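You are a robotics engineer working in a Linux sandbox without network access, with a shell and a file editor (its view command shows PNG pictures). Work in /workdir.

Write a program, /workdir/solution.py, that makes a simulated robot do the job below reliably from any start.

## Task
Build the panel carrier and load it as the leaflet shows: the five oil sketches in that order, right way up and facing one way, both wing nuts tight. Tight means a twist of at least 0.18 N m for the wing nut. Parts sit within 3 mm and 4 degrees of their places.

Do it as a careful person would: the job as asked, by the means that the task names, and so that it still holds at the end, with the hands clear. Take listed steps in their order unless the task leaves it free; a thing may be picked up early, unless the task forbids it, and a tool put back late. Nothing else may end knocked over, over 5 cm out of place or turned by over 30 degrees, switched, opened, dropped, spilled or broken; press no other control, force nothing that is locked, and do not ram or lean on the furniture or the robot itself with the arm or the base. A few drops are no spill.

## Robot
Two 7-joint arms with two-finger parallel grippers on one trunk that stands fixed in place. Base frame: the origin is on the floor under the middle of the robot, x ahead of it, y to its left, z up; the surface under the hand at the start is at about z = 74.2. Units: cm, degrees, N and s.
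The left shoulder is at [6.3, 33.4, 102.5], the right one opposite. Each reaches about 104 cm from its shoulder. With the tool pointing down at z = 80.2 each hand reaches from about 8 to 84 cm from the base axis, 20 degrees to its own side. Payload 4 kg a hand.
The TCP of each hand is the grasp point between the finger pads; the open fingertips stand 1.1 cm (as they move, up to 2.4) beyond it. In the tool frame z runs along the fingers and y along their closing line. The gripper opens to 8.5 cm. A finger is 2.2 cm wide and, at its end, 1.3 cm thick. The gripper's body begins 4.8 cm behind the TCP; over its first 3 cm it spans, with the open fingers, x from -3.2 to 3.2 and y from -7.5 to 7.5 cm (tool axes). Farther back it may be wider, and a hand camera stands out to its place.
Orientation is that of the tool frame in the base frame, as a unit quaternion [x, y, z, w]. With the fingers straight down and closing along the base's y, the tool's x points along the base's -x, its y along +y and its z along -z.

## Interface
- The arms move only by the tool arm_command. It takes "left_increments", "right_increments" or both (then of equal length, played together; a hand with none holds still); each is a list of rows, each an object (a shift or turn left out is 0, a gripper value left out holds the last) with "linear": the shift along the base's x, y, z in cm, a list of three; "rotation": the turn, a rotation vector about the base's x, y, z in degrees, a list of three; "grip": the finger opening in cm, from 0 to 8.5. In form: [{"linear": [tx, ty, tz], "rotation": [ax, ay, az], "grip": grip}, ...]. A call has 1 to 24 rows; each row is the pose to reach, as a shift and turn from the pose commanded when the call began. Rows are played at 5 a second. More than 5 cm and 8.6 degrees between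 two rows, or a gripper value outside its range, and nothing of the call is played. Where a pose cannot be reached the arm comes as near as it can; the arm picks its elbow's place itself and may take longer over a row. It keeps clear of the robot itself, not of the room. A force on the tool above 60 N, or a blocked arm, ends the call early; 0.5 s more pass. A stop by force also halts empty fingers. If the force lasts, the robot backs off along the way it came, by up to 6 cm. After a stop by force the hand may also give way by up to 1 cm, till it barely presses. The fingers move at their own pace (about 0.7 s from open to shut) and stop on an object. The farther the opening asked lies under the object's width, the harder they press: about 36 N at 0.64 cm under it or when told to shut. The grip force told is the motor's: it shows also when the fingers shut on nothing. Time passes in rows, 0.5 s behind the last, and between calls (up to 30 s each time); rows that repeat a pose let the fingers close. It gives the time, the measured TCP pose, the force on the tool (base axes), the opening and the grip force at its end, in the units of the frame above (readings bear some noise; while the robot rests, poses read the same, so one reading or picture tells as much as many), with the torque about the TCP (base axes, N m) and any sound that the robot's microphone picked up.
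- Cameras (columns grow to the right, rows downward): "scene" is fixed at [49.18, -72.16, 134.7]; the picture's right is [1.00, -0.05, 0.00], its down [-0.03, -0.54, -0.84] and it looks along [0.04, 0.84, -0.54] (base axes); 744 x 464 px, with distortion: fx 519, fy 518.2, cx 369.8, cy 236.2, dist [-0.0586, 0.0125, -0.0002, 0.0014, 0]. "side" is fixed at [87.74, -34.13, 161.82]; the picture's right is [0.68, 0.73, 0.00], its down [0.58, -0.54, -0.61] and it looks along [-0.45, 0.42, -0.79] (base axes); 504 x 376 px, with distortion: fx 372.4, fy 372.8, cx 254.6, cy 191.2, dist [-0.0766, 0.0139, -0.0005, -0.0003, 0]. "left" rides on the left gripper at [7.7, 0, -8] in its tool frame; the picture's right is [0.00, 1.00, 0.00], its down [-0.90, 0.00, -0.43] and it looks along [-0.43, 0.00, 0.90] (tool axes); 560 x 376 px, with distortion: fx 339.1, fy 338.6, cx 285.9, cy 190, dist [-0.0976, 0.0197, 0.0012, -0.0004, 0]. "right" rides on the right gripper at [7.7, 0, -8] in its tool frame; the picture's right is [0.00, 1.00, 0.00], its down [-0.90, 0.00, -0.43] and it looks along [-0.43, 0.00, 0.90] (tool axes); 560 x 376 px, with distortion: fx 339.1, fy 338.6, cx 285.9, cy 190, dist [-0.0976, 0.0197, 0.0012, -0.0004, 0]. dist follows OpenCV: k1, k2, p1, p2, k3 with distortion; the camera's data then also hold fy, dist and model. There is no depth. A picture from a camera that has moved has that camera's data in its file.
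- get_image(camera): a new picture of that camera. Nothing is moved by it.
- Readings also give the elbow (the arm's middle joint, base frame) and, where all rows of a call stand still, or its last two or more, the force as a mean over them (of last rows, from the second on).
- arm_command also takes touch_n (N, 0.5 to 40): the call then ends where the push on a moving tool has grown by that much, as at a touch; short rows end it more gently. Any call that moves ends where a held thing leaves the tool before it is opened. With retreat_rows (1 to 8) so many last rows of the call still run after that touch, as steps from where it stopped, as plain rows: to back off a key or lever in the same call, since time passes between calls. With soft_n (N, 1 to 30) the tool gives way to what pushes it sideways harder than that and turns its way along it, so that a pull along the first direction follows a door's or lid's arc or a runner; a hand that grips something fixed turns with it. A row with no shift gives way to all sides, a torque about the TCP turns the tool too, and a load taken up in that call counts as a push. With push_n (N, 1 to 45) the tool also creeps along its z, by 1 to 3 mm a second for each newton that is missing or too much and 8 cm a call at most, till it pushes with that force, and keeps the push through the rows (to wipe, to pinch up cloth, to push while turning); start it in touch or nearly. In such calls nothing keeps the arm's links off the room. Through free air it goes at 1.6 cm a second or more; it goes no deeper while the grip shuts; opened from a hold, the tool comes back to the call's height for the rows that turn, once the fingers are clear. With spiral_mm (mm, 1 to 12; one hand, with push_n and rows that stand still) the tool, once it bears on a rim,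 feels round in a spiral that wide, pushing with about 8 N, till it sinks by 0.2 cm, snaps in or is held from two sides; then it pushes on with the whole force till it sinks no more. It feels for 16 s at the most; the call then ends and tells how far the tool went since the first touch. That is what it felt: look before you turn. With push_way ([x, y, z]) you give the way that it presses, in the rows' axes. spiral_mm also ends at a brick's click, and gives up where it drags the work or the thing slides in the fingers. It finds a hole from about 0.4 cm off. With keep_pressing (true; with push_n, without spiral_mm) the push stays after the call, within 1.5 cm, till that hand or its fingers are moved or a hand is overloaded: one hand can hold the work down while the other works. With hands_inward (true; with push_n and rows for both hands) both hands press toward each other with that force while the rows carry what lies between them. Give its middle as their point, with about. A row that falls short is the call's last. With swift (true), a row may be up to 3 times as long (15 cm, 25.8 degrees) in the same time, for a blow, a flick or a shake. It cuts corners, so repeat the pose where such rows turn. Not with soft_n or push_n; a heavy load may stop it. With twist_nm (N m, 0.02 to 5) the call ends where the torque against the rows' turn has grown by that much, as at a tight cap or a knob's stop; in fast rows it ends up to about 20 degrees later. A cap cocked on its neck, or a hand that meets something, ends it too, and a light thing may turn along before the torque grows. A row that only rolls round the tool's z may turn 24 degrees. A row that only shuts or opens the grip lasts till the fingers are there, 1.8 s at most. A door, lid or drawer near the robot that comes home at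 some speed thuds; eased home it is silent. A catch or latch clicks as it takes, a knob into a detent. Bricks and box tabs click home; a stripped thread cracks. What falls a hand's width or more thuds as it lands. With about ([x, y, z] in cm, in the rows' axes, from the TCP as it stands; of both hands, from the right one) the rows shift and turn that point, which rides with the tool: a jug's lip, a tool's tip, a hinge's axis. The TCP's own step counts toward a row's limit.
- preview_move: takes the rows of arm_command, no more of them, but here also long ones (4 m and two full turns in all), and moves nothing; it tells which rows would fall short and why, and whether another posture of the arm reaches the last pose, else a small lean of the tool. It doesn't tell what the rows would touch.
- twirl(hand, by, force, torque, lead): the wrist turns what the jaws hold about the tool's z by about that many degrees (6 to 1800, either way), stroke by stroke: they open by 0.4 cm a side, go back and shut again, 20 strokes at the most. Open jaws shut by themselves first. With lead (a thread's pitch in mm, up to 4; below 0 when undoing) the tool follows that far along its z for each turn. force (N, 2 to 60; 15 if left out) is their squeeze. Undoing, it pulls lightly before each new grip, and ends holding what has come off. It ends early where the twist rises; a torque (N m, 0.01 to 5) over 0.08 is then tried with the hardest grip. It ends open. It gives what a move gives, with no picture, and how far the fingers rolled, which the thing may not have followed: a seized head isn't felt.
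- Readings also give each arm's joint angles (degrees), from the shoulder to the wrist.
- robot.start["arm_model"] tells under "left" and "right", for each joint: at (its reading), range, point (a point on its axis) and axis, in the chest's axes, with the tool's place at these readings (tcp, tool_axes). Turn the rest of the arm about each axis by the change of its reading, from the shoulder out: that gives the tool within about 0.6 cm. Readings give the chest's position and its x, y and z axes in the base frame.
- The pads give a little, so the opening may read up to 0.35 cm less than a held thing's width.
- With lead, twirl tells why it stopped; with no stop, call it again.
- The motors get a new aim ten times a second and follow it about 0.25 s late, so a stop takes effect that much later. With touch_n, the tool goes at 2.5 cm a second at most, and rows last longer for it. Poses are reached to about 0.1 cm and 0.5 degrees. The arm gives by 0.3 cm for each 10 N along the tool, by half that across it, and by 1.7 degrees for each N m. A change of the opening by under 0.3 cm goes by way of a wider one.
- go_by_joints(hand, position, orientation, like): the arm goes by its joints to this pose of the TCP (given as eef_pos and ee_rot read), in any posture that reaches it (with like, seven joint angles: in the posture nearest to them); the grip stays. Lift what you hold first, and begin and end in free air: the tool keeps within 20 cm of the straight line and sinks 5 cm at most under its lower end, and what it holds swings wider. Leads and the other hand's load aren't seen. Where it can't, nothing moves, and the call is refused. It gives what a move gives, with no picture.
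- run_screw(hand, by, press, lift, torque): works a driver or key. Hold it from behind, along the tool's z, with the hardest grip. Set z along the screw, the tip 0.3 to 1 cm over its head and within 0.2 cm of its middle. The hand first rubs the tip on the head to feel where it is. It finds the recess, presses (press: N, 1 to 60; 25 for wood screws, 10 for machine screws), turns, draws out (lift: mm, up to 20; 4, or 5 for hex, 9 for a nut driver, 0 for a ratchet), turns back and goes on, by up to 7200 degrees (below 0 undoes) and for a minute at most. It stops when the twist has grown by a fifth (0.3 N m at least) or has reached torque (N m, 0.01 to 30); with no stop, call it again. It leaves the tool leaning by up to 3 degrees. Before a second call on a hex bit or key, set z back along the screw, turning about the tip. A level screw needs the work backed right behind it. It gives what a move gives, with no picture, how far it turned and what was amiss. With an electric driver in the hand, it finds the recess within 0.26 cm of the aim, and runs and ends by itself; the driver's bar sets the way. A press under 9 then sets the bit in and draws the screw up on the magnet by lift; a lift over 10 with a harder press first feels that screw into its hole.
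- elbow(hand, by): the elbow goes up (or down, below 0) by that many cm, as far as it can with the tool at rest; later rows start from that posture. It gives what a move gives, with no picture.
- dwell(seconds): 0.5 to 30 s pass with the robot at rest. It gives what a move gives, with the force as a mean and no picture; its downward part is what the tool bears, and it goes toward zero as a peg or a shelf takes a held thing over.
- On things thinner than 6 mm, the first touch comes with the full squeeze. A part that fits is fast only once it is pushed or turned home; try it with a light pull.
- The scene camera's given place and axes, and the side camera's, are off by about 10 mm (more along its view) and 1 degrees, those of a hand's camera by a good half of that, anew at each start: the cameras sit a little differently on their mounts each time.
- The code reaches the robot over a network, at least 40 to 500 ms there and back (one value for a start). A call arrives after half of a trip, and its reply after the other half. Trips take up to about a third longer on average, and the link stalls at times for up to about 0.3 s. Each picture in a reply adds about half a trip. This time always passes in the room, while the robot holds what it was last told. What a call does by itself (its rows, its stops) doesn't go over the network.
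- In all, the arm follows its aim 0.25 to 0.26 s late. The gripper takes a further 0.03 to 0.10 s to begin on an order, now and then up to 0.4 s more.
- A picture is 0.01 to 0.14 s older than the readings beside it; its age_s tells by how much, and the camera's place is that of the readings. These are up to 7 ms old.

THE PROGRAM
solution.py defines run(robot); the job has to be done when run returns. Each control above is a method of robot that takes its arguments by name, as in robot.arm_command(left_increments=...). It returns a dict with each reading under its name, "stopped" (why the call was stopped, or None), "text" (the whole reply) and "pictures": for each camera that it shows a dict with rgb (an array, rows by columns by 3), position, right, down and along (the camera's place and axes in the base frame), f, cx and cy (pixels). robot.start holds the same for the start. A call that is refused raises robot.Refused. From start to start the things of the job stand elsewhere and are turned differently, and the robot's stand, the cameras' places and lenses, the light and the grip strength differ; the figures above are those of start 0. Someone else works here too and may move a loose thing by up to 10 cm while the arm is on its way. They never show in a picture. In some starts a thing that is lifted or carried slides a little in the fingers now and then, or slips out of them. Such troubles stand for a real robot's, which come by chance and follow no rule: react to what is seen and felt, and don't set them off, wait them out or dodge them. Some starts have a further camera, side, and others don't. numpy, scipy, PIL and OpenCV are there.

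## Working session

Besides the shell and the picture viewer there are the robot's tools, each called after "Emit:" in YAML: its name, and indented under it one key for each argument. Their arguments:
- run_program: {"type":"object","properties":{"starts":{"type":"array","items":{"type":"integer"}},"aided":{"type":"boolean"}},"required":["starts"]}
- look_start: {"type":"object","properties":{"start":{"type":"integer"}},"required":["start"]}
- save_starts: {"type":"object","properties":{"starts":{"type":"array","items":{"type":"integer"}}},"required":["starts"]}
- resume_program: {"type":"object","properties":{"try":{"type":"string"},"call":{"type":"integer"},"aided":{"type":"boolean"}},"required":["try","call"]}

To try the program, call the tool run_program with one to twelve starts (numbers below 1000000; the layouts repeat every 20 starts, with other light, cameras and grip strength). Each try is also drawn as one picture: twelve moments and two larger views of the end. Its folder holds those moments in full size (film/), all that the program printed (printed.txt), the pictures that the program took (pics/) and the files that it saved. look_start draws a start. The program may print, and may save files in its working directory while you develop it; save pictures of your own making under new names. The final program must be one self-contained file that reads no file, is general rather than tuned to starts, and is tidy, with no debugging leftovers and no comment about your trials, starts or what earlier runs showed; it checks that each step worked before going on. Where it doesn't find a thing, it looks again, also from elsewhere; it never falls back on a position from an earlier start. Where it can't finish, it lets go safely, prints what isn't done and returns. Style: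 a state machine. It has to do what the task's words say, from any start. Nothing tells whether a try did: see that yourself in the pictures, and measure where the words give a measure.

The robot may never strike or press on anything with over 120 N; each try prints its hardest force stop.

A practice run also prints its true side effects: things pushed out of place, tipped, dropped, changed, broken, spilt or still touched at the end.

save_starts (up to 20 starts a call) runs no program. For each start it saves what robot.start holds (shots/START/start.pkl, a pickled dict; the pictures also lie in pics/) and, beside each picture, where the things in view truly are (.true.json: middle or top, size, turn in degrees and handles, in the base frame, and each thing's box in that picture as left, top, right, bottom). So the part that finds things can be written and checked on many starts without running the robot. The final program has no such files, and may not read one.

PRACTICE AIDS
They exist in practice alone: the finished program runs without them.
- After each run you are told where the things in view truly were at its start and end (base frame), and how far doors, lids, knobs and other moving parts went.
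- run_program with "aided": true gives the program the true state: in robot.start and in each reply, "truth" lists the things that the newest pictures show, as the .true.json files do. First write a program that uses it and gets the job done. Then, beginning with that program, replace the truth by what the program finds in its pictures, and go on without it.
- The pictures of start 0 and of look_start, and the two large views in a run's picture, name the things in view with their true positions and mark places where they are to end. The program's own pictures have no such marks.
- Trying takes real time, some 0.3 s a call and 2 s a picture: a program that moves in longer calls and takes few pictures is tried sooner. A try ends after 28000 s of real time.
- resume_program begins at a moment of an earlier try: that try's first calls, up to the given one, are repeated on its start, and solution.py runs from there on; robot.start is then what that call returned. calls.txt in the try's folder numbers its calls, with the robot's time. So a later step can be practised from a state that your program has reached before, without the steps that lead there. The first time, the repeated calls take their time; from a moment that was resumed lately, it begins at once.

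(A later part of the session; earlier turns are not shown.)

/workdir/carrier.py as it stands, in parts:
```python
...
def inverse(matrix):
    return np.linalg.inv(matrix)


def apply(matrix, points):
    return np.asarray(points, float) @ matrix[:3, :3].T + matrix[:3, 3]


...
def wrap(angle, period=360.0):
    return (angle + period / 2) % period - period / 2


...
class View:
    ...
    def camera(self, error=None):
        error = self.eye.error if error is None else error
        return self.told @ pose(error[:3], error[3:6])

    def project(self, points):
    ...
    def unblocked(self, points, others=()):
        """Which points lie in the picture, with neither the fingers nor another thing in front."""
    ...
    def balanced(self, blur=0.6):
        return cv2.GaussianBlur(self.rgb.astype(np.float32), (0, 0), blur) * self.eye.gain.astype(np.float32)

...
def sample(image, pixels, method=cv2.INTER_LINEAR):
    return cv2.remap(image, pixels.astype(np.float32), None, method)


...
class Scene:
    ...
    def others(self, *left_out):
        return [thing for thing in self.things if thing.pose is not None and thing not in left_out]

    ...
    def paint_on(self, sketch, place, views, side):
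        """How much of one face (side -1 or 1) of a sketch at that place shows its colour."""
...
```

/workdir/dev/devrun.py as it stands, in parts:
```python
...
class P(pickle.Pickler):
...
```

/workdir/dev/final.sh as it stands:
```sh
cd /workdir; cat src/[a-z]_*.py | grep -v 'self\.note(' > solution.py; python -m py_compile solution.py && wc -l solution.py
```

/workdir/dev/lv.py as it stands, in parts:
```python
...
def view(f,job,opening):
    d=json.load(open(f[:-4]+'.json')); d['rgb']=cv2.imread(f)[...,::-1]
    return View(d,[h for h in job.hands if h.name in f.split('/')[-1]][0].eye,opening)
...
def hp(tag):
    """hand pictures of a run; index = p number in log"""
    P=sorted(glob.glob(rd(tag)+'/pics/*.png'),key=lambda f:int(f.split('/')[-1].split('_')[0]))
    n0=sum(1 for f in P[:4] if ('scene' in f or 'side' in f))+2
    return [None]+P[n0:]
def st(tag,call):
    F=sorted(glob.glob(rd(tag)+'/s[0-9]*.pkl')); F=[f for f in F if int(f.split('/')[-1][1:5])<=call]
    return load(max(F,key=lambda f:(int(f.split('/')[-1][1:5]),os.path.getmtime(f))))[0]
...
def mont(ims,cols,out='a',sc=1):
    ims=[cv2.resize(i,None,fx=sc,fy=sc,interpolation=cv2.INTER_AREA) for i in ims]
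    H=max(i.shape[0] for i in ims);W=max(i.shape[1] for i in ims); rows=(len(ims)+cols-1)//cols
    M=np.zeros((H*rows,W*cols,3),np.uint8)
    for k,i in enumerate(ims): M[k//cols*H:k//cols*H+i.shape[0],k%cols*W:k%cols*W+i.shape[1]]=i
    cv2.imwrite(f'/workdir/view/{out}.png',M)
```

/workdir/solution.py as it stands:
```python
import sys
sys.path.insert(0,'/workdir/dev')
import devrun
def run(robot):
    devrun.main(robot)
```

```bash
cd /workdir; sed -n 290,529p src/g_job.py; cat dev/devrun.py
```

```text
        self.see_carrier(views)
        return 'start_nut' if transfer.part.shape is NUT else 'insert'

    def inspect(self):
        """Shows the held part's broad side to the other hand's camera, to measure how it lies in the fingers."""
        transfer, holder = self.transfer, self.hand
        self.travel(self.overhead(pointing_down(SHOWN, 180)))
        self.hand = watcher = next(hand for hand in self.hands if hand is not holder)
        middle = apply(transfer.held_pose(), transfer.part.shape.high / 2 * UP)
        self.travel(watcher.viewpoint(middle, -90 * watcher.side, 45, 30), 8.5)
        view = self.view()
        self.use(holder)
        others = [Thing('hand', Solids(hand_solids(holder.opening)), holder.tool)]
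        size = transfer.part.shape.high[2]
        slides = [pose((0, 0, -drop), (0, pitch, 0)) for drop in np.arange(0, size / 4, 0.5) for pitch in (0, -6, 6)]
        fit = max((self.fit_held(view, (0.5, 0.01, 0.5, 0.02, 5, 0.02), (8, 6, 4, 3, 2, 2), slide, others)
                   for slide in slides), key=lambda fit: fit.support)
        self.note('side view', inverse(transfer.held_pose()) @ fit.pose, fit.support, fit.cross_support)
        if fit.support > LEAST_SUPPORT:
            transfer.grasp = inverse(fit.pose) @ holder.tool
        self.measure_held()
        return 'carry'

    def line_up(self, offset=(0, 0, 0), tries=3):
        """Brings the part just over its way in, off by some x, y and yaw."""
        transfer = self.transfer
        seat = transfer.host.pose @ transfer.seat @ upright((*offset[:2], transfer.entry + 0.2), offset[2])
        for _ in range(tries):
            self.hand.move(seat @ transfer.grasp, touch_n=3)
            error = inverse(seat) @ transfer.held_pose()
            self.note('align', error, self.hand.reading['stopped'])
            if np.abs(error[:2, 3]).max() < 0.05 and np.abs(turn_of(error)).max() < 0.4:
                break

    def lower(self, by, step, touch):
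        """Lowers the held part until it touches. Returns how far it then is over its seat."""
        stopped = self.hand.shift((0, 0, -by), step=step, touch_n=touch)
        self.note('lower', stopped, self.transfer.misfit(), self.hand.force, self.hand.torque)
        self.expect_held()
        return self.transfer.misfit()[2, 3]

    def feel_round(self, push, width):
        self.hand.play([self.hand.tool] * 4, push_n=push, spiral_mm=width, push_way=[0, 0, -1])
        self.note('spiral', self.hand.reading['stopped'], self.transfer.misfit(), self.hand.force)
        self.expect_held()
        return self.transfer.misfit()[2, 3]

    def insert(self):
        """Probes lightly for the way in: a hard push on one caught end would turn the part in the fingers."""
        transfer = self.transfer
        for count, offset in enumerate(PROBES):
            self.line_up(offset, 2 if count else 3)
            height = self.lower(1.1, 0.12, 2)
            if height > transfer.entry - 0.5 and transfer.part.shape is BOARD:
                height = self.feel_round(6, 3)
            if height < transfer.entry - 0.5:
                return 'seat'
        raise Setback(f'the {transfer.part.name} did not go in')

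    def seat(self):
        """Slides the part down into its seat; a board that stands on the housing's rim is wiggled in."""
        transfer, hand = self.transfer, self.hand
        for attempt in range(7 if transfer.part.shape is BOARD else 3):
            height = transfer.misfit()[2, 3]
            if attempt and transfer.part.shape is BOARD and height < 1:
                wiggle = [upright((0, 0.15 * math.sin(4 * angle), 0), (1 + attempt) * math.sin(angle))
                          for angle in np.linspace(0, 2 * np.pi, 22)]
                seat = lifted(transfer.host.pose @ transfer.seat, height)
                hand.play([seat @ step @ transfer.grasp for step in wiggle], push_n=5, push_way=[0, 0, -1])
                self.note('wiggle', hand.reading['stopped'], transfer.misfit(), hand.force)
                self.go(transfer.put(transfer.misfit()[2, 3] + 0.3))
            elif attempt:
                self.go(transfer.put(height + 0.2))
            height = self.lower(transfer.misfit()[2, 3] + 0.7, 0.4, 3.5)
            if height < -0.55:
                raise Setback(f'the {transfer.part.name} met no seat', self.scene.base)
            if height < 0.25:
                return 'release'
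        raise Setback(f'the {transfer.part.name} did not go home')

    def release(self):
        scene, transfer = self.scene, self.transfer
        part = transfer.part
        self.hand.set_grip(0.9 if part.colour else transfer.grip.opening)
        self.holder = None
        part.pose = transfer.host.pose @ transfer.seat
        if transfer.fitting:
            scene.carrier.append(part)
        self.go(lifted(self.hand.tool, part.shape.high[2] - transfer.grip.tips + 3), step=1.0, rest=2)
        return 'check' if transfer.fitting else 'choose'

    def check(self):
        """Sees that the part sits in its seat."""
        scene, part = self.scene, self.transfer.part
        for twist in (None, 130, 230):
            views = [self.look_from(part.pose[:3, 3], twist, -15, 36) if twist else self.view()]
            fit = fit_edges(alone(part.shape), part.pose, views, IN_CARRIER, scene.others(part), colour=part.colour)
            self.note('check', part.name, inverse(part.pose) @ fit.pose, fit.support, fit.cross_support)
            if fit.support > LEAST_SUPPORT:
                self.setbacks = 0
                self.see_carrier(views)
                return 'choose'
        scene.carrier.remove(part)
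        raise Setback(f'the {part.name} is not in its seat', part)

    def set_down(self):
        """Stands the part on its spot outside the carrier."""
        transfer = self.transfer
        self.travel(transfer.put(transfer.entry + 2.5))
        self.lower(transfer.entry + 3.5, 0.2, 3)
        return 'release'

    # ------------------------------------------------------------ states: the wing nuts

    def start_nut(self):
        """Gives the nut its first half turn on the rod, and tries it with a light pull."""
        scene, transfer, hand = self.scene, self.transfer, self.hand
        self.line_up()
        if self.lower(1.1, 0.12, 2) < transfer.entry - 0.6:
            raise Setback('the nut missed the rod', scene.base)
        self.feel_round(5, 2)
        axis = pose(transfer.held_pose()[:3, 3])
        hand.play([axis @ upright((0, 0, 0), -8 * k) @ inverse(axis) @ hand.tool for k in range(1, 24)],
                  push_n=4, push_way=[0, 0, -1])
        self.note('turned', hand.reading['stopped'], transfer.misfit(), hand.force, hand.torque)
        held = hand.shift((0, 0, 0.8), step=0.1, touch_n=2.5)
        self.note('pull', held, transfer.misfit(), hand.force)
        if not (held and self.gripping()):
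            raise Setback('the nut did not take the thread')
        transfer.part.pose = scene.base.pose @ transfer.seat @ upright((0, 0, transfer.entry - 0.15), yaw_of(transfer.misfit()))
        scene.carrier.append(transfer.part)
        self.holder, self.setbacks, self.strokes = None, 0, 0
        hand.set_grip(transfer.grip.opening)
        return 'straddle'

    def loose_nut(self):
        return next(nut for nut in self.scene.nuts if nut in self.scene.carrier and nut not in self.tight)

    def socket_pose(self, nut, height=0.0, turn=0.0):
        """The tool's pose with the fingers on both sides of the wings, and room in the wrist for a stroke."""
        tool = lifted(nut.pose, height + SOCKET_TIPS + fingertip(SOCKET)) @ pointing_down((0, 0, 0), turn)
        return tool if 160 < self.hand.twist(tool) <= 340 else tool @ HALF_TURN

    def straddle(self):
        """Looks at the carrier and brings the open fingers down over the nut's wings."""
        hand, nut = self.hand, self.loose_nut()
        if distance(hand.tool, nut.pose) > 1:
            self.travel(self.socket_pose(nut, 1.5), 2.4)
        else:
            self.go(lifted(hand.tool, 1.6), grip=2.4, rest=0)
            self.go(self.socket_pose(nut, 1.5), rest=2)
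        self.see_carrier([self.view()])
        for turn in (0, 60, -60):
            self.go(self.socket_pose(nut, 1.4, turn))
            if not hand.move(self.socket_pose(nut, 0, turn), step=0.35, touch_n=3):
                hand.set_grip(SOCKET)
                return 'stroke'
            self.go(lifted(hand.tool, 1.0), rest=0)
        raise Setback('the fingers did not get over the wings', self.scene.base)

    def stroke(self):
        """Turns the nut by half a turn, or until it resists."""
        hand, nut = self.hand, self.loose_nut()
        end = max(hand.twist(hand.tool) - 180 - SOCKET_LAG, 40)
        while (left := hand.twist(hand.tool) - end) > 5:
            stopped = hand.roll(-left, 20 if self.strokes < 7 else 9, twist_nm=0.12)
            self.note('stroke', self.strokes, stopped, inverse(nut.pose) @ hand.tool, hand.force, hand.torque, hand.opening)
            if (stopped or abs(hand.torque[2]) > 0.1) and self.tighten():
                self.tight.append(nut)
                break
        self.strokes += 1
        sunk = min(THREAD_PITCH / 2, nut.pose[2, 3] - self.scene.table_z - NUT_SEAT_Z)
        nut.pose = upright(nut.pose[:3, 3] - sunk * UP, lean_and_yaw(hand.tool)[1] + SOCKET_LAG)
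        if nut in self.tight:
            self.go(hand.tool, grip=2.4)
            self.go(lifted(hand.tool, 3), step=1.0)
            self.setbacks = 0
            return 'choose'
        if self.strokes > 40:
            raise Setback('the nut does not come tight')
        if self.strokes % 4 == 0:
            return 'straddle'
        hand.roll(SOCKET_LAG / 3, 8)
        self.go(lifted(hand.tool, 1.4), rest=0)
        hand.roll(hand.twist(self.socket_pose(nut)) - hand.twist(hand.tool), 22)
        self.go(self.socket_pose(nut, 1.3), rest=0)
        return 'straddle' if hand.move(self.socket_pose(nut), step=0.35, touch_n=3) else 'stroke'

    def tighten(self):
        """Turns on in small steps while the nut resists. Returns whether the twist reached the mark twice."""
        hand, twists = self.hand, []
        while hand.twist(hand.tool) > 15:
            step = 1.5 if twists and twists[-1] > TIGHT else 4
            hand.play([hand.tool @ upright((0, 0, 0), step)] * 3)
            twists.append(abs(hand.torque[2]))
            self.note('step', hand.twist(hand.tool), hand.force, hand.torque, hand.opening)
            if len(twists) > 1 and (min(twists[-2:]) > TIGHT or max(twists[-2:]) < 0.08):
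                return twists[-1] > TIGHT
        return False

    # ------------------------------------------------------------ states: trouble, and the end

    def recover(self):
        """Backs out of whatever went wrong, and has the scene or the held part looked at again."""
        transfer = self.transfer
        if self.holder and self.gripping():
            self.use(self.holder)
            if transfer.misfit()[2, 3] < transfer.entry + 1 and distance(transfer.held_pose(), transfer.put()) < 4:
                self.hand.shift((0, 0, transfer.entry + 1 - transfer.misfit()[2, 3]), step=0.5, touch_n=12)
        else:
            self.holder = None
            if transfer and self.hand.opening < transfer.grip.opening:
                self.hand.set_grip(transfer.grip.opening)
        self.rise()
        if self.missing:
            return 'search'
        if self.held:
            return 'inspect' if transfer.fitting else 'set_down'
        return 'survey'

    def give_up(self):
        """Puts a held part back where it was taken."""
        if self.holder and self.gripping():
            transfer, self.hand = self.transfer, self.holder
            transfer.host, transfer.seat = self.scene.table, transfer.part.pose
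            self.set_down()
            self.release()
        return 'finish'

    def finish(self):
        scene = self.scene
        undone = [f'{part.name} not fitted' for part in scene.sought if part not in scene.carrier + [scene.leaflet]]
        undone += ['nut not tight' for nut in scene.nuts if nut in scene.carrier and nut not in self.tight]
        print('Not done: ' + ', '.join(undone) if undone else 'The carrier is built and loaded, and both nuts are tight.')
        for hand in sorted(self.hands, key=lambda hand: hand is not self.hand):
            self.park(hand)


def run(robot):
    Job(robot).run()
"""Development wrapper: logs, counts calls and pickles the job at each state."""
import json, sys, pickle, os, time, traceback
sys.path.insert(0,'/workdir')
import carrier as C
import numpy as np
_play=C.Hand.play
def play(self,poses,*a,**k):
    r=_play(self,poses,*a,**k)
    if r=='fell short' and 'push_n' not in k: note(None,'FELL SHORT',poses[-1],self.tool,self.stretch(poses[-1]),self.twist(poses[-1]),self.reading[self.name+'_joint angles'],self.reading['text'][-250:])
    return r
C.Hand.play=play
np.set_printoptions(precision=2,suppress=True,linewidth=220)
class Counting:
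    def __init__(s,robot,n=0): s._r=robot; s.n=n; s.start=robot.start; s.Refused=robot.Refused; s.t=0; s.pics=0
    def __getattr__(s,k):
        f=getattr(s._r,k)
        def g(**kw):
            r=f(**kw); s.n+=1; s.t=r.get('t',s.t); s.pics+=k=='get_image'
            if k=='get_image' and isinstance(r.get('truth'),list): open('truth.jsonl','a').write(json.dumps([s.n,s.pics,r['truth']])+'\n')
            return r
        return g
    def __reduce__(s): return (int,(0,))
def fmt(w):
    if isinstance(w,np.ndarray) and w.shape==(4,4): return '['+' '.join(f'{v:.2f}' for v in w[:3,3])+' | '+' '.join(f'{v:.1f}' for v in C.turn_of(w))+']'
    if isinstance(w,float): return f'{w:.2f}'
    if isinstance(w,tuple): return '('+' '.join(map(fmt,w))+')'
    return str(w)
LOG=None; R=None; T0=time.time()
def note(self,*w):
    print(f'{R.n} p{R.pics}',*map(fmt,w),file=LOG,flush=True)
C.Job.note=note
def shape_names(): return {id(v):k for k,v in vars(C).items() if isinstance(v,C.Shape)}
class P(pickle.Pickler):
    def persistent_id(s,o): return shape_names().get(id(o)) if isinstance(o,C.Shape) else None
class U(pickle.Unpickler):
    def persistent_load(s,k): return getattr(C,k)
def load(f): return U(open(f,'rb')).load()
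STATES='lift survey read_leaflet search choose pick carry insert seat release check set_down start_nut straddle stroke recover give_up finish inspect'.split()
def main(robot,resume=None,hook=None):
    global LOG,R
    LOG=open('log.txt','w'); R=Counting(robot); state='survey'
    if resume:
        job,state,R.n=load(resume); job.robot=R
        for h in job.hands:
            h.robot=R
            if 'left_eef_pos' in robot.start:
                old=h.tool; h.reading=robot.start; note(job,'resume diff',C.inverse(old)@h.tool)
    else: job=C.Job(R)
    for name in [n for n in STATES if hasattr(C.Job,n)]:
        def wrap(f,name=name):
            def g(self):
                for h in self.hands: h.reading={k:v for k,v in h.reading.items() if k!='pictures'}
                P(open(f's{R.n:04d}_{name}.pkl','wb')).dump((self,name,R.n))
                note(self,'==',name,f't={R.t:.0f} real={time.time()-T0:.0f}')
                return f(self)
            return g
        setattr(C.Job,name,wrap(getattr(C.Job,name)))
    try:
        if hook: hook(job,state)
        else: job.run(state)
    except Exception:
        traceback.print_exc(file=LOG); LOG.flush()
    note(job,'== end',f't={R.t:.0f} real={time.time()-T0:.0f}')
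```

```bash
cd /workdir; cp -r src dev/src_v2; sh dev/final.sh; grep -n "note" solution.py | head; cat dev/mock.py | head -120; cat dev/lv.py; cat dev/log.sh
```

```text
1603 solution.py
"""Kinematic stand-in that only exercises the code paths."""
import sys, pickle, random, collections
sys.path[:0]=['/workdir','/workdir/dev']
import carrier as C, numpy as np
from carrier import *
from plan1 import mk
class Mock:
    class Refused(Exception): pass
    def __init__(s,i):
        s.start=pickle.load(open(f'/workdir/shots/{i}/start.pkl','rb')); s.r=dict(s.start); s.n=0
    def tool(s,n):
        m=pose(s.r[n+'_eef_pos']); m[:3,:3]=Rotation.from_quat(s.r[n+'_ee_rot']).as_matrix(); return m
    def arm_command(s,**k):
        job=s.job; s.n+=1; s.r=dict(s.r); s.r['stopped']=None
        for h in job.hands:
            n=h.name; rows=k.get(n+'_increments')
            if not rows: continue
            assert 1<=len(rows)<=24
            T0=s.tool(n); prev=T0; J=list(s.r[n+'_joint angles']); s.r[n+'_wrist_torque']=[0,0,0]
            for row in rows:
                T=pose(turn=row['rotation'])@T0; T[:3,3]=T0[:3,3]+row['linear']
                d=inverse(prev)@T; w=turn_of(d)
                assert np.linalg.norm(d[:3,3])<=5 and (np.linalg.norm(w)<=8.6 or (np.linalg.norm(w[:2])<0.1 and abs(w[2])<=24)),(STATE,d[:3,3],w)
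                J[6]+=wrap(h.twist(T)-h.twist(prev))*h.roll_sign; prev=T
                if h.stretch(T)>73.6: print('  far',STATE,h.stretch(T))
                if 'grip' in row:
                    assert 0<=row['grip']<=8.5
                    s.r[n+'_width']=row['grip'] or job.transfer.grip.width
            t=job.transfer
            if 'touch_n' in k and job.holder is h and STATE in('seat','set_down','start_nut'):
                z=(inverse(t.host.pose@t.seat)@T@inverse(t.grasp))[2,3]; floor=t.entry-0.1 if STATE=='start_nut' else 0
                if z<floor or k['touch_n']==2.5: T=lifted(T,floor-z); s.r['stopped']='touch'
            if STATE=='stroke' and job.strokes>4: s.r[n+'_wrist_torque']=[0,0,0.3]
            if job.holder is h and random.random()<P/4: s.r[n+'_width']=0.0
            s.r[n+'_eef_pos']=T[:3,3].tolist(); s.r[n+'_ee_rot']=Rotation.from_matrix(T[:3,:3]).as_quat().tolist(); s.r[n+'_joint angles']=J
        return s.r
    def get_image(s,camera):
        p=dict(s.start['pictures'][camera]); c=s.tool(camera)@CAMERA_MOUNT
        p.update(position=c[:3,3],right=c[:3,0],down=c[:3,1],along=c[:3,2]); return {'pictures':{camera:p}}
def fake_fit(parts,guess,*a,**k):
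    return Fit(guess,*((0.1,0.0) if random.random()<P else (0.9,0.9)))
C.fit_edges=fake_fit; C.calibrate=lambda *a:(74.2,0.01)
C.Scene.search_carrier=lambda *a:True
C.Scene.search_loose=lambda s,things,*a:[t for t in things if random.random()<P]
C.Job.note=lambda *a:None
seen=collections.Counter()
for name in [n for n,f in vars(C.Job).items() if n in 'survey read_leaflet search choose pick lift carry inspect insert seat release check set_down start_nut straddle stroke recover give_up finish'.split()]:
    def w(f,name=name):
        def g(self):
            global STATE; STATE=name; seen[name]+=1; return f(self)
        return g
    setattr(C.Job,name,w(getattr(C.Job,name)))
if __name__=='__main__':
  P=float(sys.argv[1])
  for i in map(int,sys.argv[2:]):
    random.seed(i); r=Mock(i); r.job=job=C.Job(r); job.scene=mk(i)[0]; job.run(); print(i,r.n,dict(seen)); seen.clear()
import sys, json, glob
sys.path[:0]=['/workdir','/workdir/dev']
from carrier import *
import devrun
from devrun import fmt, load
def rundir(n): return glob.glob(f'/workdir/runs/{n:03d}_*')[0]
def state(n,call):
    return load(sorted(glob.glob(f'{rundir(n)}/s{call:04d}_*.pkl'))[-1])[0]
def pics(n): return sorted(glob.glob(rundir(n)+'/pics/*.png'),key=lambda f:int(f.split('/')[-1].split('_')[0]))
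def view(f,job,opening):
    d=json.load(open(f[:-4]+'.json')); d['rgb']=cv2.imread(f)[...,::-1]
    return View(d,[h for h in job.hands if h.name in f.split('/')[-1]][0].eye,opening)
def draw(v,parts,place,others=(),sc=2,im=None,col=(0,0,255)):
    if im is None: im=cv2.resize(v.rgb[...,::-1],None,fx=sc,fy=sc,interpolation=cv2.INTER_CUBIC)
    p=edge_samples(parts,place,v,others)[:,:3]
    for q in (v.project(apply(place,p))+.5)*sc-.5: cv2.circle(im,(int(round(q[0])),int(round(q[1]))),1,col,-1)
    return im
def rd(tag): return glob.glob(f'/workdir/runs/{tag}')[0]
def hp(tag):
    """hand pictures of a run; index = p number in log"""
    P=sorted(glob.glob(rd(tag)+'/pics/*.png'),key=lambda f:int(f.split('/')[-1].split('_')[0]))
    n0=sum(1 for f in P[:4] if ('scene' in f or 'side' in f))+2
    return [None]+P[n0:]
def st(tag,call):
    F=sorted(glob.glob(rd(tag)+'/s[0-9]*.pkl')); F=[f for f in F if int(f.split('/')[-1][1:5])<=call]
    return load(max(F,key=lambda f:(int(f.split('/')[-1][1:5]),os.path.getmtime(f))))[0]
import os
def mont(ims,cols,out='a',sc=1):
    ims=[cv2.resize(i,None,fx=sc,fy=sc,interpolation=cv2.INTER_AREA) for i in ims]
    H=max(i.shape[0] for i in ims);W=max(i.shape[1] for i in ims); rows=(len(ims)+cols-1)//cols
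    M=np.zeros((H*rows,W*cols,3),np.uint8)
    for k,i in enumerate(ims): M[k//cols*H:k//cols*H+i.shape[0],k%cols*W:k%cols*W+i.shape[1]]=i
    cv2.imwrite(f'/workdir/view/{out}.png',M)
# usage: log.sh rundir-glob [width]
cat /workdir/runs/$1/log.txt | sed -E 's/stopped in row ([0-9]+) \((left|right) hand\): the force on the tool changed[^[]*/T\1 /; s/stopped in row ([0-9]+) \((left|right) hand\): ([^;]*);[^[]*/S\1(\3) /; s/-0\.0+([ ]|\])/0\1/g; s/ 0\.0+([ ]|\])/ 0\1/g' | cut -c1-${2:-200}
```

Emit:
run_program:
  starts: [20]

```text
start 20: the program ran to its end; ended at 694 s after 320 calls; force stops 0; side effects: none; picture: runs/023_start20/film.png
truly, at the start (base frame, cm): carrier base middle [47.1, 19.1, 81.3], turned -2.0 degrees; grooved end board middle [40.9, 31.1, 79.6], turned 117.0 degrees; grooved end board middle [46.9, 40.6, 79.6], turned -90.0 degrees; purple oil sketch middle [46.9, -23.4, 79.8], turned -62.0 degrees; blue oil sketch middle [56.8, -18.1, 79.8], turned -62.0 degrees; green oil sketch middle [42.0, -26.1, 79.8], turned -62.0 degrees; yellow oil sketch middle [61.7, -15.5, 79.8], turned -62.0 degrees; red oil sketch middle [51.8, -20.8, 79.8], turned -62.0 degrees; carrying handle middle [63.5, 30.5, 76.7], turned -95.0 degrees; wing nut middle [62.7, 5.6, 75.3], turned -112.0 degrees; wing nut middle [55.5, 2.6, 75.3], turned 57.0 degrees; slotted drying stand middle [51.8, -20.8, 75.4], turned -62.0 degrees
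truly, at the end (base frame, cm): carrier base middle [47.2, 19.1, 81.3], turned -2.0 degrees; grooved end board middle [55.4, 18.7, 81.0], turned -2.0 degrees; grooved end board middle [39.0, 19.4, 81.0], turned 178.0 degrees; purple oil sketch middle [47.3, 23.1, 81.0], turned -2.0 degrees; blue oil sketch middle [47.2, 21.1, 81.0], turned -2.0 degrees; green oil sketch middle [47.4, 5.5, 79.2], turned -152.0 degrees; yellow oil sketch middle [61.7, -15.5, 79.8], turned -62.0 degrees; red oil sketch middle [51.8, -20.8, 79.8], turned -62.0 degrees; carrying handle middle [63.5, 30.5, 76.7], turned -95.0 degrees; wing nut middle [62.7, 5.6, 75.3], turned -112.0 degrees; wing nut middle [55.5, 2.6, 75.3], turned 57.0 degrees
carry: the board slid in the fingers
carry: the purple slid in the fingers
seat: the green did not go home
seat: the green did not go home
carry: the green left the fingers
pick: the green is not where it was
survey: a move was stopped: fell short
survey: a move was stopped: fell short
survey: a move was stopped: fell short
survey: a move was stopped: fell short
survey: a move was stopped: fell short
Not done: handle not fitted, red not fitted, yellow not fitted, green not fitted, nut not fitted, nut not fitted
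```

View /workdir/runs/023_start20/film.png

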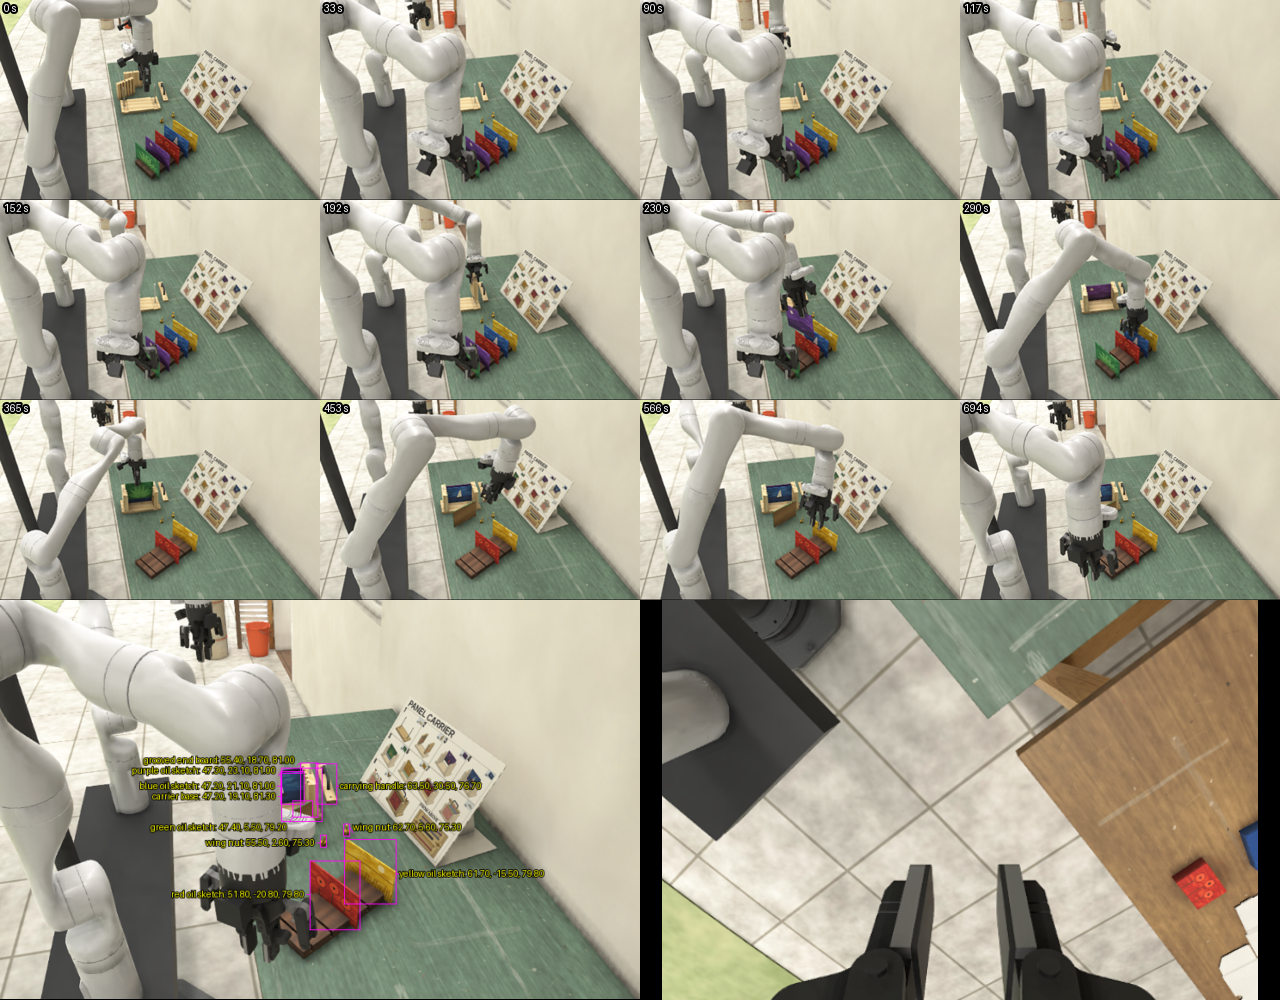

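```bash
cd /workdir; ls runs/023_start20; ls runs/023_start20/pics | wc -l; tail -150 runs/023_start20/calls.txt | cut -c1-170 | head -120
```

```text
calls.txt
film
film.png
pics
printed.txt
solution.py
216
171 379.1 s arm_command
172 380.4 s arm_command
173 383.3 s arm_command
174 386.9 s arm_command
175 390.4 s arm_command
176 390.7 s get_image
177 394.4 s arm_command
178 395.2 s get_image
179 398.4 s arm_command
180 401.9 s arm_command
181 402.1 s get_image
182 403.9 s arm_command
183 407.4 s arm_command
184 407.6 s get_image
185 409.4 s arm_command
186 412.4 s arm_command
187 415.7 s arm_command
188 418.8 s arm_command
189 420.0 s arm_command
190 421.2 s arm_command
191 422.4 s arm_command
192 423.7 s arm_command
193 426.7 s arm_command
194 429.8 s arm_command
195 431.0 s arm_command
196 433.9 s arm_command
197 437.5 s arm_command
198 441.1 s arm_command
199 441.3 s get_image
200 445.0 s arm_command
201 445.9 s get_image
202 448.6 s arm_command
203 450.2 s arm_command
204 453.2 s arm_command
205 453.5 s get_image
206 456.8 s arm_command
207 457.0 s get_image
208 460.5 s arm_command
209 460.8 s get_image
210 464.1 s arm_command
211 464.3 s get_image
212 471.4 s arm_command
213 475.4 s arm_command
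214 479.9 s arm_command
215 480.2 s get_image
216 483.4 s arm_command
217 483.6 s get_image
218 486.9 s arm_command
219 487.2 s get_image
220 490.7 s arm_command
221 490.9 s get_image
222 494.2 s arm_command
223 494.4 s get_image
224 500.3 s arm_command
225 503.9 s arm_command
226 507.4 s arm_command
227 507.7 s get_image
228 511.2 s arm_command
229 511.4 s get_image
230 514.5 s arm_command
231 514.8 s get_image
232 517.5 s arm_command
233 517.7 s get_image
234 520.4 s arm_command
235 520.6 s get_image
236 523.8 s arm_command
237 524.0 s get_image
238 527.3 s arm_command
239 527.6 s get_image
240 531.9 s arm_command
241 535.0 s arm_command
242 535.3 s get_image
243 538.1 s arm_command
244 541.8 s arm_command
245 545.8 s arm_command
246 546.0 s get_image
247 549.5 s arm_command
248 549.8 s get_image
249 552.9 s arm_command
250 553.1 s get_image
251 555.8 s arm_command
252 556.0 s get_image
253 558.9 s arm_command
254 559.2 s get_image
255 562.3 s arm_command
256 562.5 s get_image
257 566.0 s arm_command
258 566.3 s get_image
259 569.6 s arm_command
260 573.4 s arm_command
261 573.6 s get_image
262 575.7 s arm_command
263 579.7 s arm_command
264 583.5 s arm_command
265 583.7 s get_image
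266 587.2 s arm_command
267 587.5 s get_image
268 590.5 s arm_command
269 590.8 s get_image
270 593.5 s arm_command
271 593.7 s get_image
272 596.4 s arm_command
273 596.7 s get_image
274 599.8 s arm_command
275 600.0 s get_image
276 603.3 s arm_command
277 603.6 s get_image
278 607.9 s arm_command
279 611.2 s arm_command
280 611.5 s get_image
281 614.1 s arm_command
282 618.1 s arm_command
283 622.1 s arm_command
284 622.3 s get_image
285 625.8 s arm_command
286 626.1 s get_image
287 629.2 s arm_command
288 629.5 s get_image
289 632.1 s arm_command
290 632.4 s get_image
```

```bash
cd /workdir; ls runs | tr '\n' ' '; echo; cat dev/find4.py | head -60; ls dev; sh dev/log.sh 022_start8 330 | head -12
```

```text
002_start1 003_start1 004_start1 005_start0 005_start1 005_start11 006_start10 006_start12 006_start14 006_start15 006_start16 006_start17 006_start19 006_start2 006_start3 006_start4 006_start6 006_start8 007_start1 008_start1 009_start1 010_start1 011_start1 012_start1 013_start1 014_start1 015_start1 016_start1 017_start1 018_start1 018_start2 019_start1 019_start2 019_start3 019_start4 019_start5 019_start6 020_start6 022_start10 022_start11 022_start12 022_start13 022_start14 022_start15 022_start2 022_start5 022_start6 022_start7 022_start8 022_start9 023_start20 
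from find1 import *
N={'base':'carrier base','board':'grooved end board','handle':'carrying handle','nut':'wing nut','leaflet':'leaflet'}
for i in map(int,sys.argv[1:]):
    S=pickle.load(open(f'/workdir/dev/sv{i}.pkl','rb')); V=S['left']+S['right']
    sc=Scene(74.2); t0=time.time(); out=[]
    sc.search_carrier(V); un=sc.search_loose(sc.loose(),V); t1=time.time()-t0
    for t in sc.things:
        if t is sc.stand: continue
        if t.pose is None: out.append(t.name+' NONE'); continue
        f=sc.fit_loose(t,t.pose,best_views(V,t.shape,t.pose)); p=t.pose@pose((0,9.3*(t.name=='leaflet'),0))
        out.append(f"{t.name[:3]} {f.support:.2f} {match(p,tr(i,N.get(t.name,t.name+' oil sketch')),180 if t.name in('base','handle','nut') else 360)}")
    print(i,round(t1),' | '.join(out),flush=True)
__pycache__
build.sh
cal0.py
cal1.py
col.py
col2.py
cue1.py
dbg.py
devrun.py
dims.py
dims1.py
f_job_old.py
final.sh
find1.py
find2.py
find3.py
find4.py
find5.py
ins.py
leaf1.py
log.sh
lv.py
m.py
meas0.py
mock.py
mont.py
plan1.py
reach.py
slide1.py
src_v1
src_v2
survey_solution.py
sv0.pkl
sv1.pkl
sv10.pkl
sv11.pkl
sv12.pkl
sv14.pkl
sv15.pkl
sv16.pkl
sv17.pkl
sv19.pkl
sv2.pkl
sv3.pkl
sv4.pkl
sv6.pkl
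sv8.pkl
t1.py
t2.py
tight.py
tr.py
truth.py
usedev.sh
z1.py
0 p0 == survey t=0 real=0
15 p7 calibration right (74.26 0.02)
30 p14 calibration left (74.17 0.01)
30 p14 found (base [48.09 -9.51 74.25 | 0 0 -87.1]) (stand [52.47 -30.56 74.22 | 0 0.0 -77.7]) (board [44.83 26.44 74.19 | 0 0 18.9]) (board [44.43 10.55 74.16 | 0 -0.1 178.2]) (handle [58.61 8.33 74.21 | 0 0 88.8]) (leaflet [76.29 -6.73 74.22 | 0 0 -97.9]) (red [52.47 -30.56 74.82 | 0.1 -0.1 -77.7]) (yellow [63.37 -28.19 74.82 
30 p14 == choose t=64 real=562
30 p14 transfer board right [44.43 10.55 74.16 | 0 -0.1 178.2] [-8.22 0 1.20 | 0 0.0 -90.0] [0.00 0 9.77 | -180.0 0 0.0] 0.99
30 p14 == pick t=64 real=573
34 p15 loose board [-0.06 0.01 0.05 | 0.1 0 0] 0.88 0.89
36 p16 loose board [-0.01 -0.05 0.01 | 0 0 0.1] 0.83 0.84
36 p16 loose board [0.00 0.02 0 | 0 0.0 -0.1] 0.84 0.86
39 p16 gripped 2.38 43.80 [0.07 0.10 -0.01 | -0.1 -0.3 0]
39 p16 == lift t=117 real=613
```

```bash
cd /workdir/dev; cat > face1.py <<'E'
from lv import *
import sys
def survey(tag):
    job=st(tag,31); P=hp(tag); V=[view(P[k],job,8.5) for k in range(1,15)]
    return job,V
if __name__=='__main__':
  for tag in sys.argv[1:]:
    job,V=survey(tag); sc=job.scene; out=[]
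    for c,s in sc.sketches.items():
        r=[]
        for side in (-1,1):
            face=apply(s.pose,[(x,0.25*side,z) for x in np.arange(-6,6.1,.5) for z in (6,7,8,9)])
            px=np.vstack([sample(v.balanced(),v.project(face)[None])[0][v.unblocked(face,sc.others(s))] for v in V if side*apply(inverse(s.pose),v.camera()[:3,3])[1]>3]+[np.zeros((0,3),np.float32)]).astype(np.float32)
            if len(px)==0: r.append('none'); continue
            h=cv2.cvtColor(px[None]/255,cv2.COLOR_RGB2HSV)[0]
            r.append(f"n{len(px)} p{sc.paint_on(s,s.pose,V,side):.2f} h{np.median(wrap(h[:,0])):.0f} s{np.median(h[:,1]):.2f} v{np.median(h[:,2]):.2f}")
        out.append(c[:3]+' '+' / '.join(r))
    print(tag,*out,sep='\n   ')
E
python face1.py 022_start8 022_start5 022_start12
```

```text
022_start8
   red n400 p0.98 h7 s0.66 v0.44 / n8 p0.10 h28 s0.43 v0.26
   yel n495 p0.91 h44 s0.77 v0.52 / none
   gre none / n406 p0.00 h25 s0.52 v0.28
   blu n433 p0.94 h-143 s0.53 v0.36 / none
   pur n100 p0.65 h-73 s0.31 v0.30 / n190 p0.00 h24 s0.64 v0.29
022_start5
   red n530 p1.00 h4 s0.68 v0.51 / none
   yel n506 p0.91 h45 s0.75 v0.62 / none
   gre none / n400 p0.00 h24 s0.47 v0.28
   blu n630 p0.95 h-142 s0.57 v0.45 / none
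   pur n314 p0.84 h-84 s0.38 v0.39 / n200 p0.00 h22 s0.58 v0.34
022_start12
   red none / n371 p0.00 h28 s0.42 v0.37
   yel n400 p0.91 h42 s0.69 v0.64 / none
   gre none / n343 p0.00 h26 s0.54 v0.33
   blu n100 p0.93 h-141 s0.47 v0.36 / n178 p0.00 h31 s0.61 v0.44
   pur none / n406 p0.00 h24 s0.62 v0.35
```

```bash
cd /workdir; sh dev/log.sh 022_start8 200 | grep -E "SETBACK|LOST|search|transfer|found" | cut -c1-220; cat runs/022_start8/printed.txt | tail -3
```

```text
30 p14 found (base [48.09 -9.51 74.25 | 0 0 -87.1]) (stand [52.47 -30.56 74.22 | 0 0.0 -77.7]) (board [44.83 26.44 74.19 | 0 0 18.9]) (board [44.43 10.55 74.16 | 0 -0.1 178.2]) (handle [58.61 8.33 74.
30 p14 transfer board right [44.43 10.55 74.16 | 0 -0.1 178.2] [-8.22 0 1.20 | 0 0.0 -90.0] [0.00 0 9.77 | -180.0 0 0.0] 0.99
43 p17 LOST [43.71 2.22 92.36 | 0.3 -0.2 125.3] 0.01 S8(the held thing left the tool) 
43 p17 SETBACK carry the board left the fingers
44 p17 == search t=126 real=625
52 p21 search board [42.66 6.79 74.23 | 0 0.0 154.0] unseen
52 p21 transfer board left [42.66 6.79 74.23 | 0 0.0 154.0] [8.22 0 1.20 | 0 0.0 90.0] [0 0 9.77 | 0 180.0 0] 0.01
79 p27 transfer board left [44.83 26.44 74.19 | 0 0 18.9] [-8.22 0 1.20 | 0 0.0 -90.0] [0.00 0 9.77 | -180.0 0 0.0] 3.87
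106 p33 transfer purple right [46.98 -31.74 74.83 | 0.4 -0.3 -77.6] [0.00 4.00 1.70 | 0 0.0 0] [1.50 0 10.38 | -180.0 0 0.0] 0.17
117 p35 LOST [46.85 -31.70 79.36 | 0.1 0.2 -78.0] 0.01 S11(the held thing left the tool) 
117 p35 SETBACK lift the purple left the fingers
119 p35 == search t=282 real=829
127 p39 search purple [46.98 -31.93 74.82 | 0.4 -0.3 -77.9] unseen
127 p39 transfer purple right [46.98 -31.93 74.82 | 0.4 -0.3 -77.9] [0.00 4.00 1.70 | 0 0.0 0] [1.50 0 10.38 | -180.0 0 0.0] 0.17
141 p43 SETBACK carry the purple slid in the fingers
165 p48 transfer blue right [57.98 -29.39 74.82 | 0.4 -0.3 -77.8] [0.00 2.00 1.70 | 0 0.0 0] [1.50 0 10.38 | -180.0 0 0.0] 0.20
180 p52 SETBACK carry the blue slid in the fingers
187 p55 SETBACK carry the blue slid in the fingers
206 p60 transfer green right [41.48 -32.95 74.82 | 0.1 -0.1 -77.9] [0.00 0 1.70 | 0 0.0 0] [1.50 0 10.38 | -180.0 0 0.0] 0.17
220 p64 SETBACK carry the green slid in the fingers
263 p69 transfer yellow right [63.34 -28.21 74.82 | -0.2 0.2 -77.9] [0.00 -2.00 1.70 | 0 0.0 0] [1.50 0 10.38 | -180.0 0 0.0] 0.21
289 p75 transfer red right [52.44 -30.52 74.81 | -0.2 -0.3 102.3] [0.00 -4.00 1.70 | 0 0.0 0] [1.50 0 10.38 | -180.0 0 0.0] 0.37
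314 p81 transfer handle left [58.61 8.33 74.21 | 0 0 88.8] [0.00 0 12.06 | 0 0.0 0] [-1.70 0 2.51 | 0 180.0 0] 0.30
346 p87 transfer nut right [61.25 -11.03 74.24 | 0 0 117.1] [-8.62 0 13.16 | 0 0 -150.0] [0 0 3.73 | 0 180.0 0] 0.89
361 p91 SETBACK carry the nut slid in the fingers
368 p94 SETBACK carry the nut slid in the fingers
375 p97 SETBACK carry the nut slid in the fingers
382 p100 SETBACK carry the nut slid in the fingers
389 p103 SETBACK carry the nut slid in the fingers
396 p106 SETBACK carry the nut slid in the fingers
403 p109 SETBACK carry the nut slid in the fingers
410 p112 SETBACK carry the nut slid in the fingers
511 p119 transfer nut left [63.77 -0.14 74.21 | 0 0 43.6] [8.62 0 13.16 | 0 0.0 -30.0] [0.00 0 3.73 | -180.0 0 0.0] 2.34
539 p125 SETBACK straddle the carrier is not where it was
540 p125 == search t=1147 real=1930
carry: the nut slid in the fingers
straddle: the carrier is not where it was
The carrier is built and loaded, and both nuts are tight.
```

```bash
cd /workdir/dev; cat > face2.py <<'E'
from lv import *
tag='022_start8'; job=st(tag,31); P=hp(tag); V=[view(P[k],job,2.2) for k in range(36,40)]
sc=job.scene
for c,s in sc.sketches.items():
    r=[]
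    for side in (-1,1):
        face=apply(s.pose,[(x,0.25*side,z) for x in np.arange(-6,6.1,.5) for z in (6,7,8,9)])
        px=np.vstack([sample(v.balanced(),v.project(face)[None])[0][v.unblocked(face,sc.others(s))] for v in V if side*apply(inverse(s.pose),v.camera()[:3,3])[1]>3]+[np.zeros((0,3),np.float32)]).astype(np.float32)
        if len(px)==0: r.append('none'); continue
        h=cv2.cvtColor(px[None]/255,cv2.COLOR_RGB2HSV)[0]
        r.append(f"n{len(px)} p{sc.paint_on(s,s.pose,V,side):.2f} h{np.median(wrap(h[:,0])):.0f} s{np.median(h[:,1]):.2f} v{np.median(h[:,2]):.2f}")
    print(c[:3]+' '+' / '.join(r))
mont([v.rgb[...,::-1] for v in V],2)
E
python face2.py
```

```text
red none / none
yel n373 p0.90 h44 s0.74 v0.55 / none
gre none / n311 p0.00 h25 s0.53 v0.27
blu n298 p0.93 h-141 s0.46 v0.39 / none
pur none / n400 p0.00 h21 s0.60 v0.31
```

View /workdir/view/a.png

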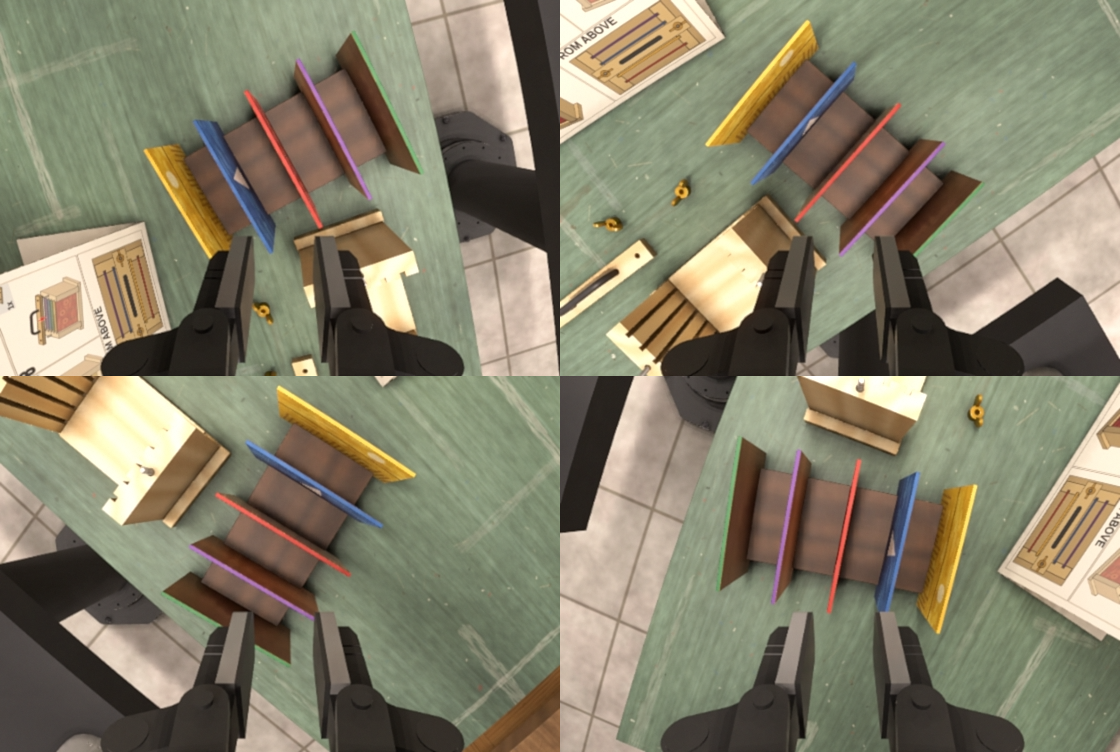

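```bash
cd /workdir; for s in 5 6 7 8 2; do echo "-- $s"; sh dev/log.sh 022_start$s 140 | grep -E "side view|LOST|SETBACK" | grep -v "nut slid" | cut -d' ' -f1,3- | tr '\n' ';' | sed 's/SETBACK//g; s/side view/SV/g; s/ in the fingers//g; s/(the held thing left the tool)//g' | cut -c1-1500; echo; done; cat dev/slide1.py | head -40
```

```text
-- 5
63  seat the board did not go home;70 SV [0.07 0.01 -2.28 | 0 -0.1 0] 0.63 0.72;143  carry the blue slid;148 SV [-0.42 0 -0.48 | 0 2.1 0] 1.00 1.00;225  carry the red slid;229 SV [-0.41 0 -0.48 | 0 2.1 0] 0.98 1.00;258 LOST [61.28 22.82 92.42 | 0.6 -0.8 90.4] 0 None;258  carry the handle left the fingers;280  lift the handle did not sit well;303  lift the handle did not sit well;326  lift the handle did not sit well;349  lift the handle did not sit well;373  lift the handle did not sit well;396  lift the handle did not sit well;420  lift the handle did not sit well;440 LOST [63.87 18.42 77.77 | 0 0 86.4] 0 S9 ;440  lift the handle left the fingers;441 LOST [63.88 18.45 92.42 | 0 0 86.4] 0 None;441  finish the handle left the fingers;

-- 6
70  seat the board did not go home;77 SV [-0.02 -0.02 -0.76 | 0 0.5 0] 0.71 0.54;156  carry the blue slid;161 SV [0.54 0 -0.85 | 0 -4.0 0] 0.81 1.00;163 LOST [38.85 -8.13 94.60 | -0.2 -3.3 38.7] 0 S7 ;163  carry the blue left the fingers;201  survey not found: blue;231  survey not found: blue;261  survey not found: blue;291  survey not found: blue;321  survey not found: blue;351  survey not found: blue;381  survey not found: blue;

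-- 7
123  carry the blue slid;129 SV [0.52 0 -0.29 | 0 -2.6 0] 0.69 0.86;166  insert the blue did not go in;172 SV [0.27 0 -0.23 | 0 -1.6 0] 0.66 0.81;201  carry the green slid;207 SV [0.10 0 0.01 | 0 0.5 0] 0.59 0.50;246  carry the yellow slid;250 SV [0.62 0 -0.67 | 0 -3.3 0] 0.67 0.95;429  pick the nut is not where it was;

-- 8
43 LOST [43.71 2.22 92.36 | 0.3 -0.2 125.3] 0.01 S8 ;43  carry the board left the fingers;117 LOST [46.85 -31.70 79.36 | 0.1 0.2 -78.0] 0.01 S11 ;117  lift the purple left the fingers;141  carry the purple slid;145 SV [0.49 0 -0.48 | 0 -2.3 0] 0.66 0.51;180  carry the blue slid;184 SV [0.30 0 -0.42 | 0 -1.0 0] 0.70 0.59;187  carry the blue slid;191 SV [0.77 0 -0.95 | 0 -4.3 0] 0.64 0.66;220  carry the green slid;224 SV [0.65 0 -0.99 | 0 -4.2 0] 0.64 0.77;365 SV [-0.11 0 -0.07 | 0 -0.7 0] 0.66 0.79;372 SV [-0.15 0 0 | 0 0.5 0] 0.56 0.70;379 SV [-0.16 0 0.01 | 0 -0.4 0] 0.67 0.77;386 SV [-0.13 0 -0.06 | 0 0.4 0] 0.69 0.84;393 SV [-0.17 0 -0.17 | 0 -0.5 0] 0.76 0.89;400 SV [0.03 0 -0.32 | 0 0.9 0] 0.50 0.54;407 SV [-0.12 0 0.08 | 0 -0.7 0] 0.42 0.48;414 SV [-0.02 0 -0.18 | 0 -1.4 0] 0.56 0.60;539  straddle the carrier is not where it was;

-- 2
157  insert the blue did not go in;163 SV [0.30 0 -0.34 | 0 -2.5 0] 0.80 1.00;202  insert the blue did not go in;208 SV [-0.36 0 0.03 | 0 2.2 0] 0.77 0.75;211  carry the blue slid;215 SV [0.48 0 -0.66 | 0 -3.2 0] 0.75 1.00;302  carry the red slid;306 SV [0.78 0 -1.07 | 0 -5.4 0] 0.68 1.00;334 LOST [48.37 27.06 82.10 | 0 -0.1 52.0] 0.96 None;334  lift the handle left the fingers;354 LOST [48.39 27.20 82.22 | -0.1 -0.1 51.7] 0.98 None;354  lift the handle left the fingers;417 LOST [28.58 -11.40 94.87 | 0.2 -0.5 -144.5] 0 S12 ;417  carry the nut left the fingers;537  choose no way was found to fit the nut;557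  survey a move was stopped: fell short;576  survey a move was stopped: fell short;595  survey a move was stopped: fell short;614  survey a move was stopped: fell short;633  survey a move was stopped: fell short;652  survey a move was stopped: fell short;671  survey a move was stopped: fell short;690  survey a move was stopped: fell short;

from lv import *
import re
for s in (1,2,3,4,5,6):
    tag=f'019_start{s}'; L=open(rd(tag)+'/log.txt').read().split('\n'); P=hp(tag)
    last=None
    for l in L:
        m=re.match(r'(\d+) p(\d+) == carry',l)
        if not m: continue
        call,p=int(m[1]),int(m[2]); job=load(f'{rd(tag)}/s{call:04d}_carry.pkl')[0]; t=job.transfer
        if last is not None and t.part.name==last[0] and np.allclose(t.seat,last[1]): continue
        last=(t.part.name,t.seat)
        out=[]
        for k in (0,1,2):
            if p+k>=len(P): break
            v=view(P[p+k],job,t.grip.width)
            still=job.fit_held(v,(0.01,0.005,0.005,0.01,0.03,0.01),(3,2))
            f=job.fit_held(v,(0.2,0.02,0.1,0.03,0.1 if t.part.shape is NUT else 1,0.05),(8,6,4,3,2))
            d=t.grasp@inverse(v.tool)@f.pose
            c=t.part.shape.corners; mv=np.abs(apply(d,c)-c).max()
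            out.append(f'{still.support:.2f}/{still.cross_support:.2f} {f.cross_support:.2f} d={mv:.2f}')
        print(s,call,f'{t.part.name:7s}',' | '.join(out))
```

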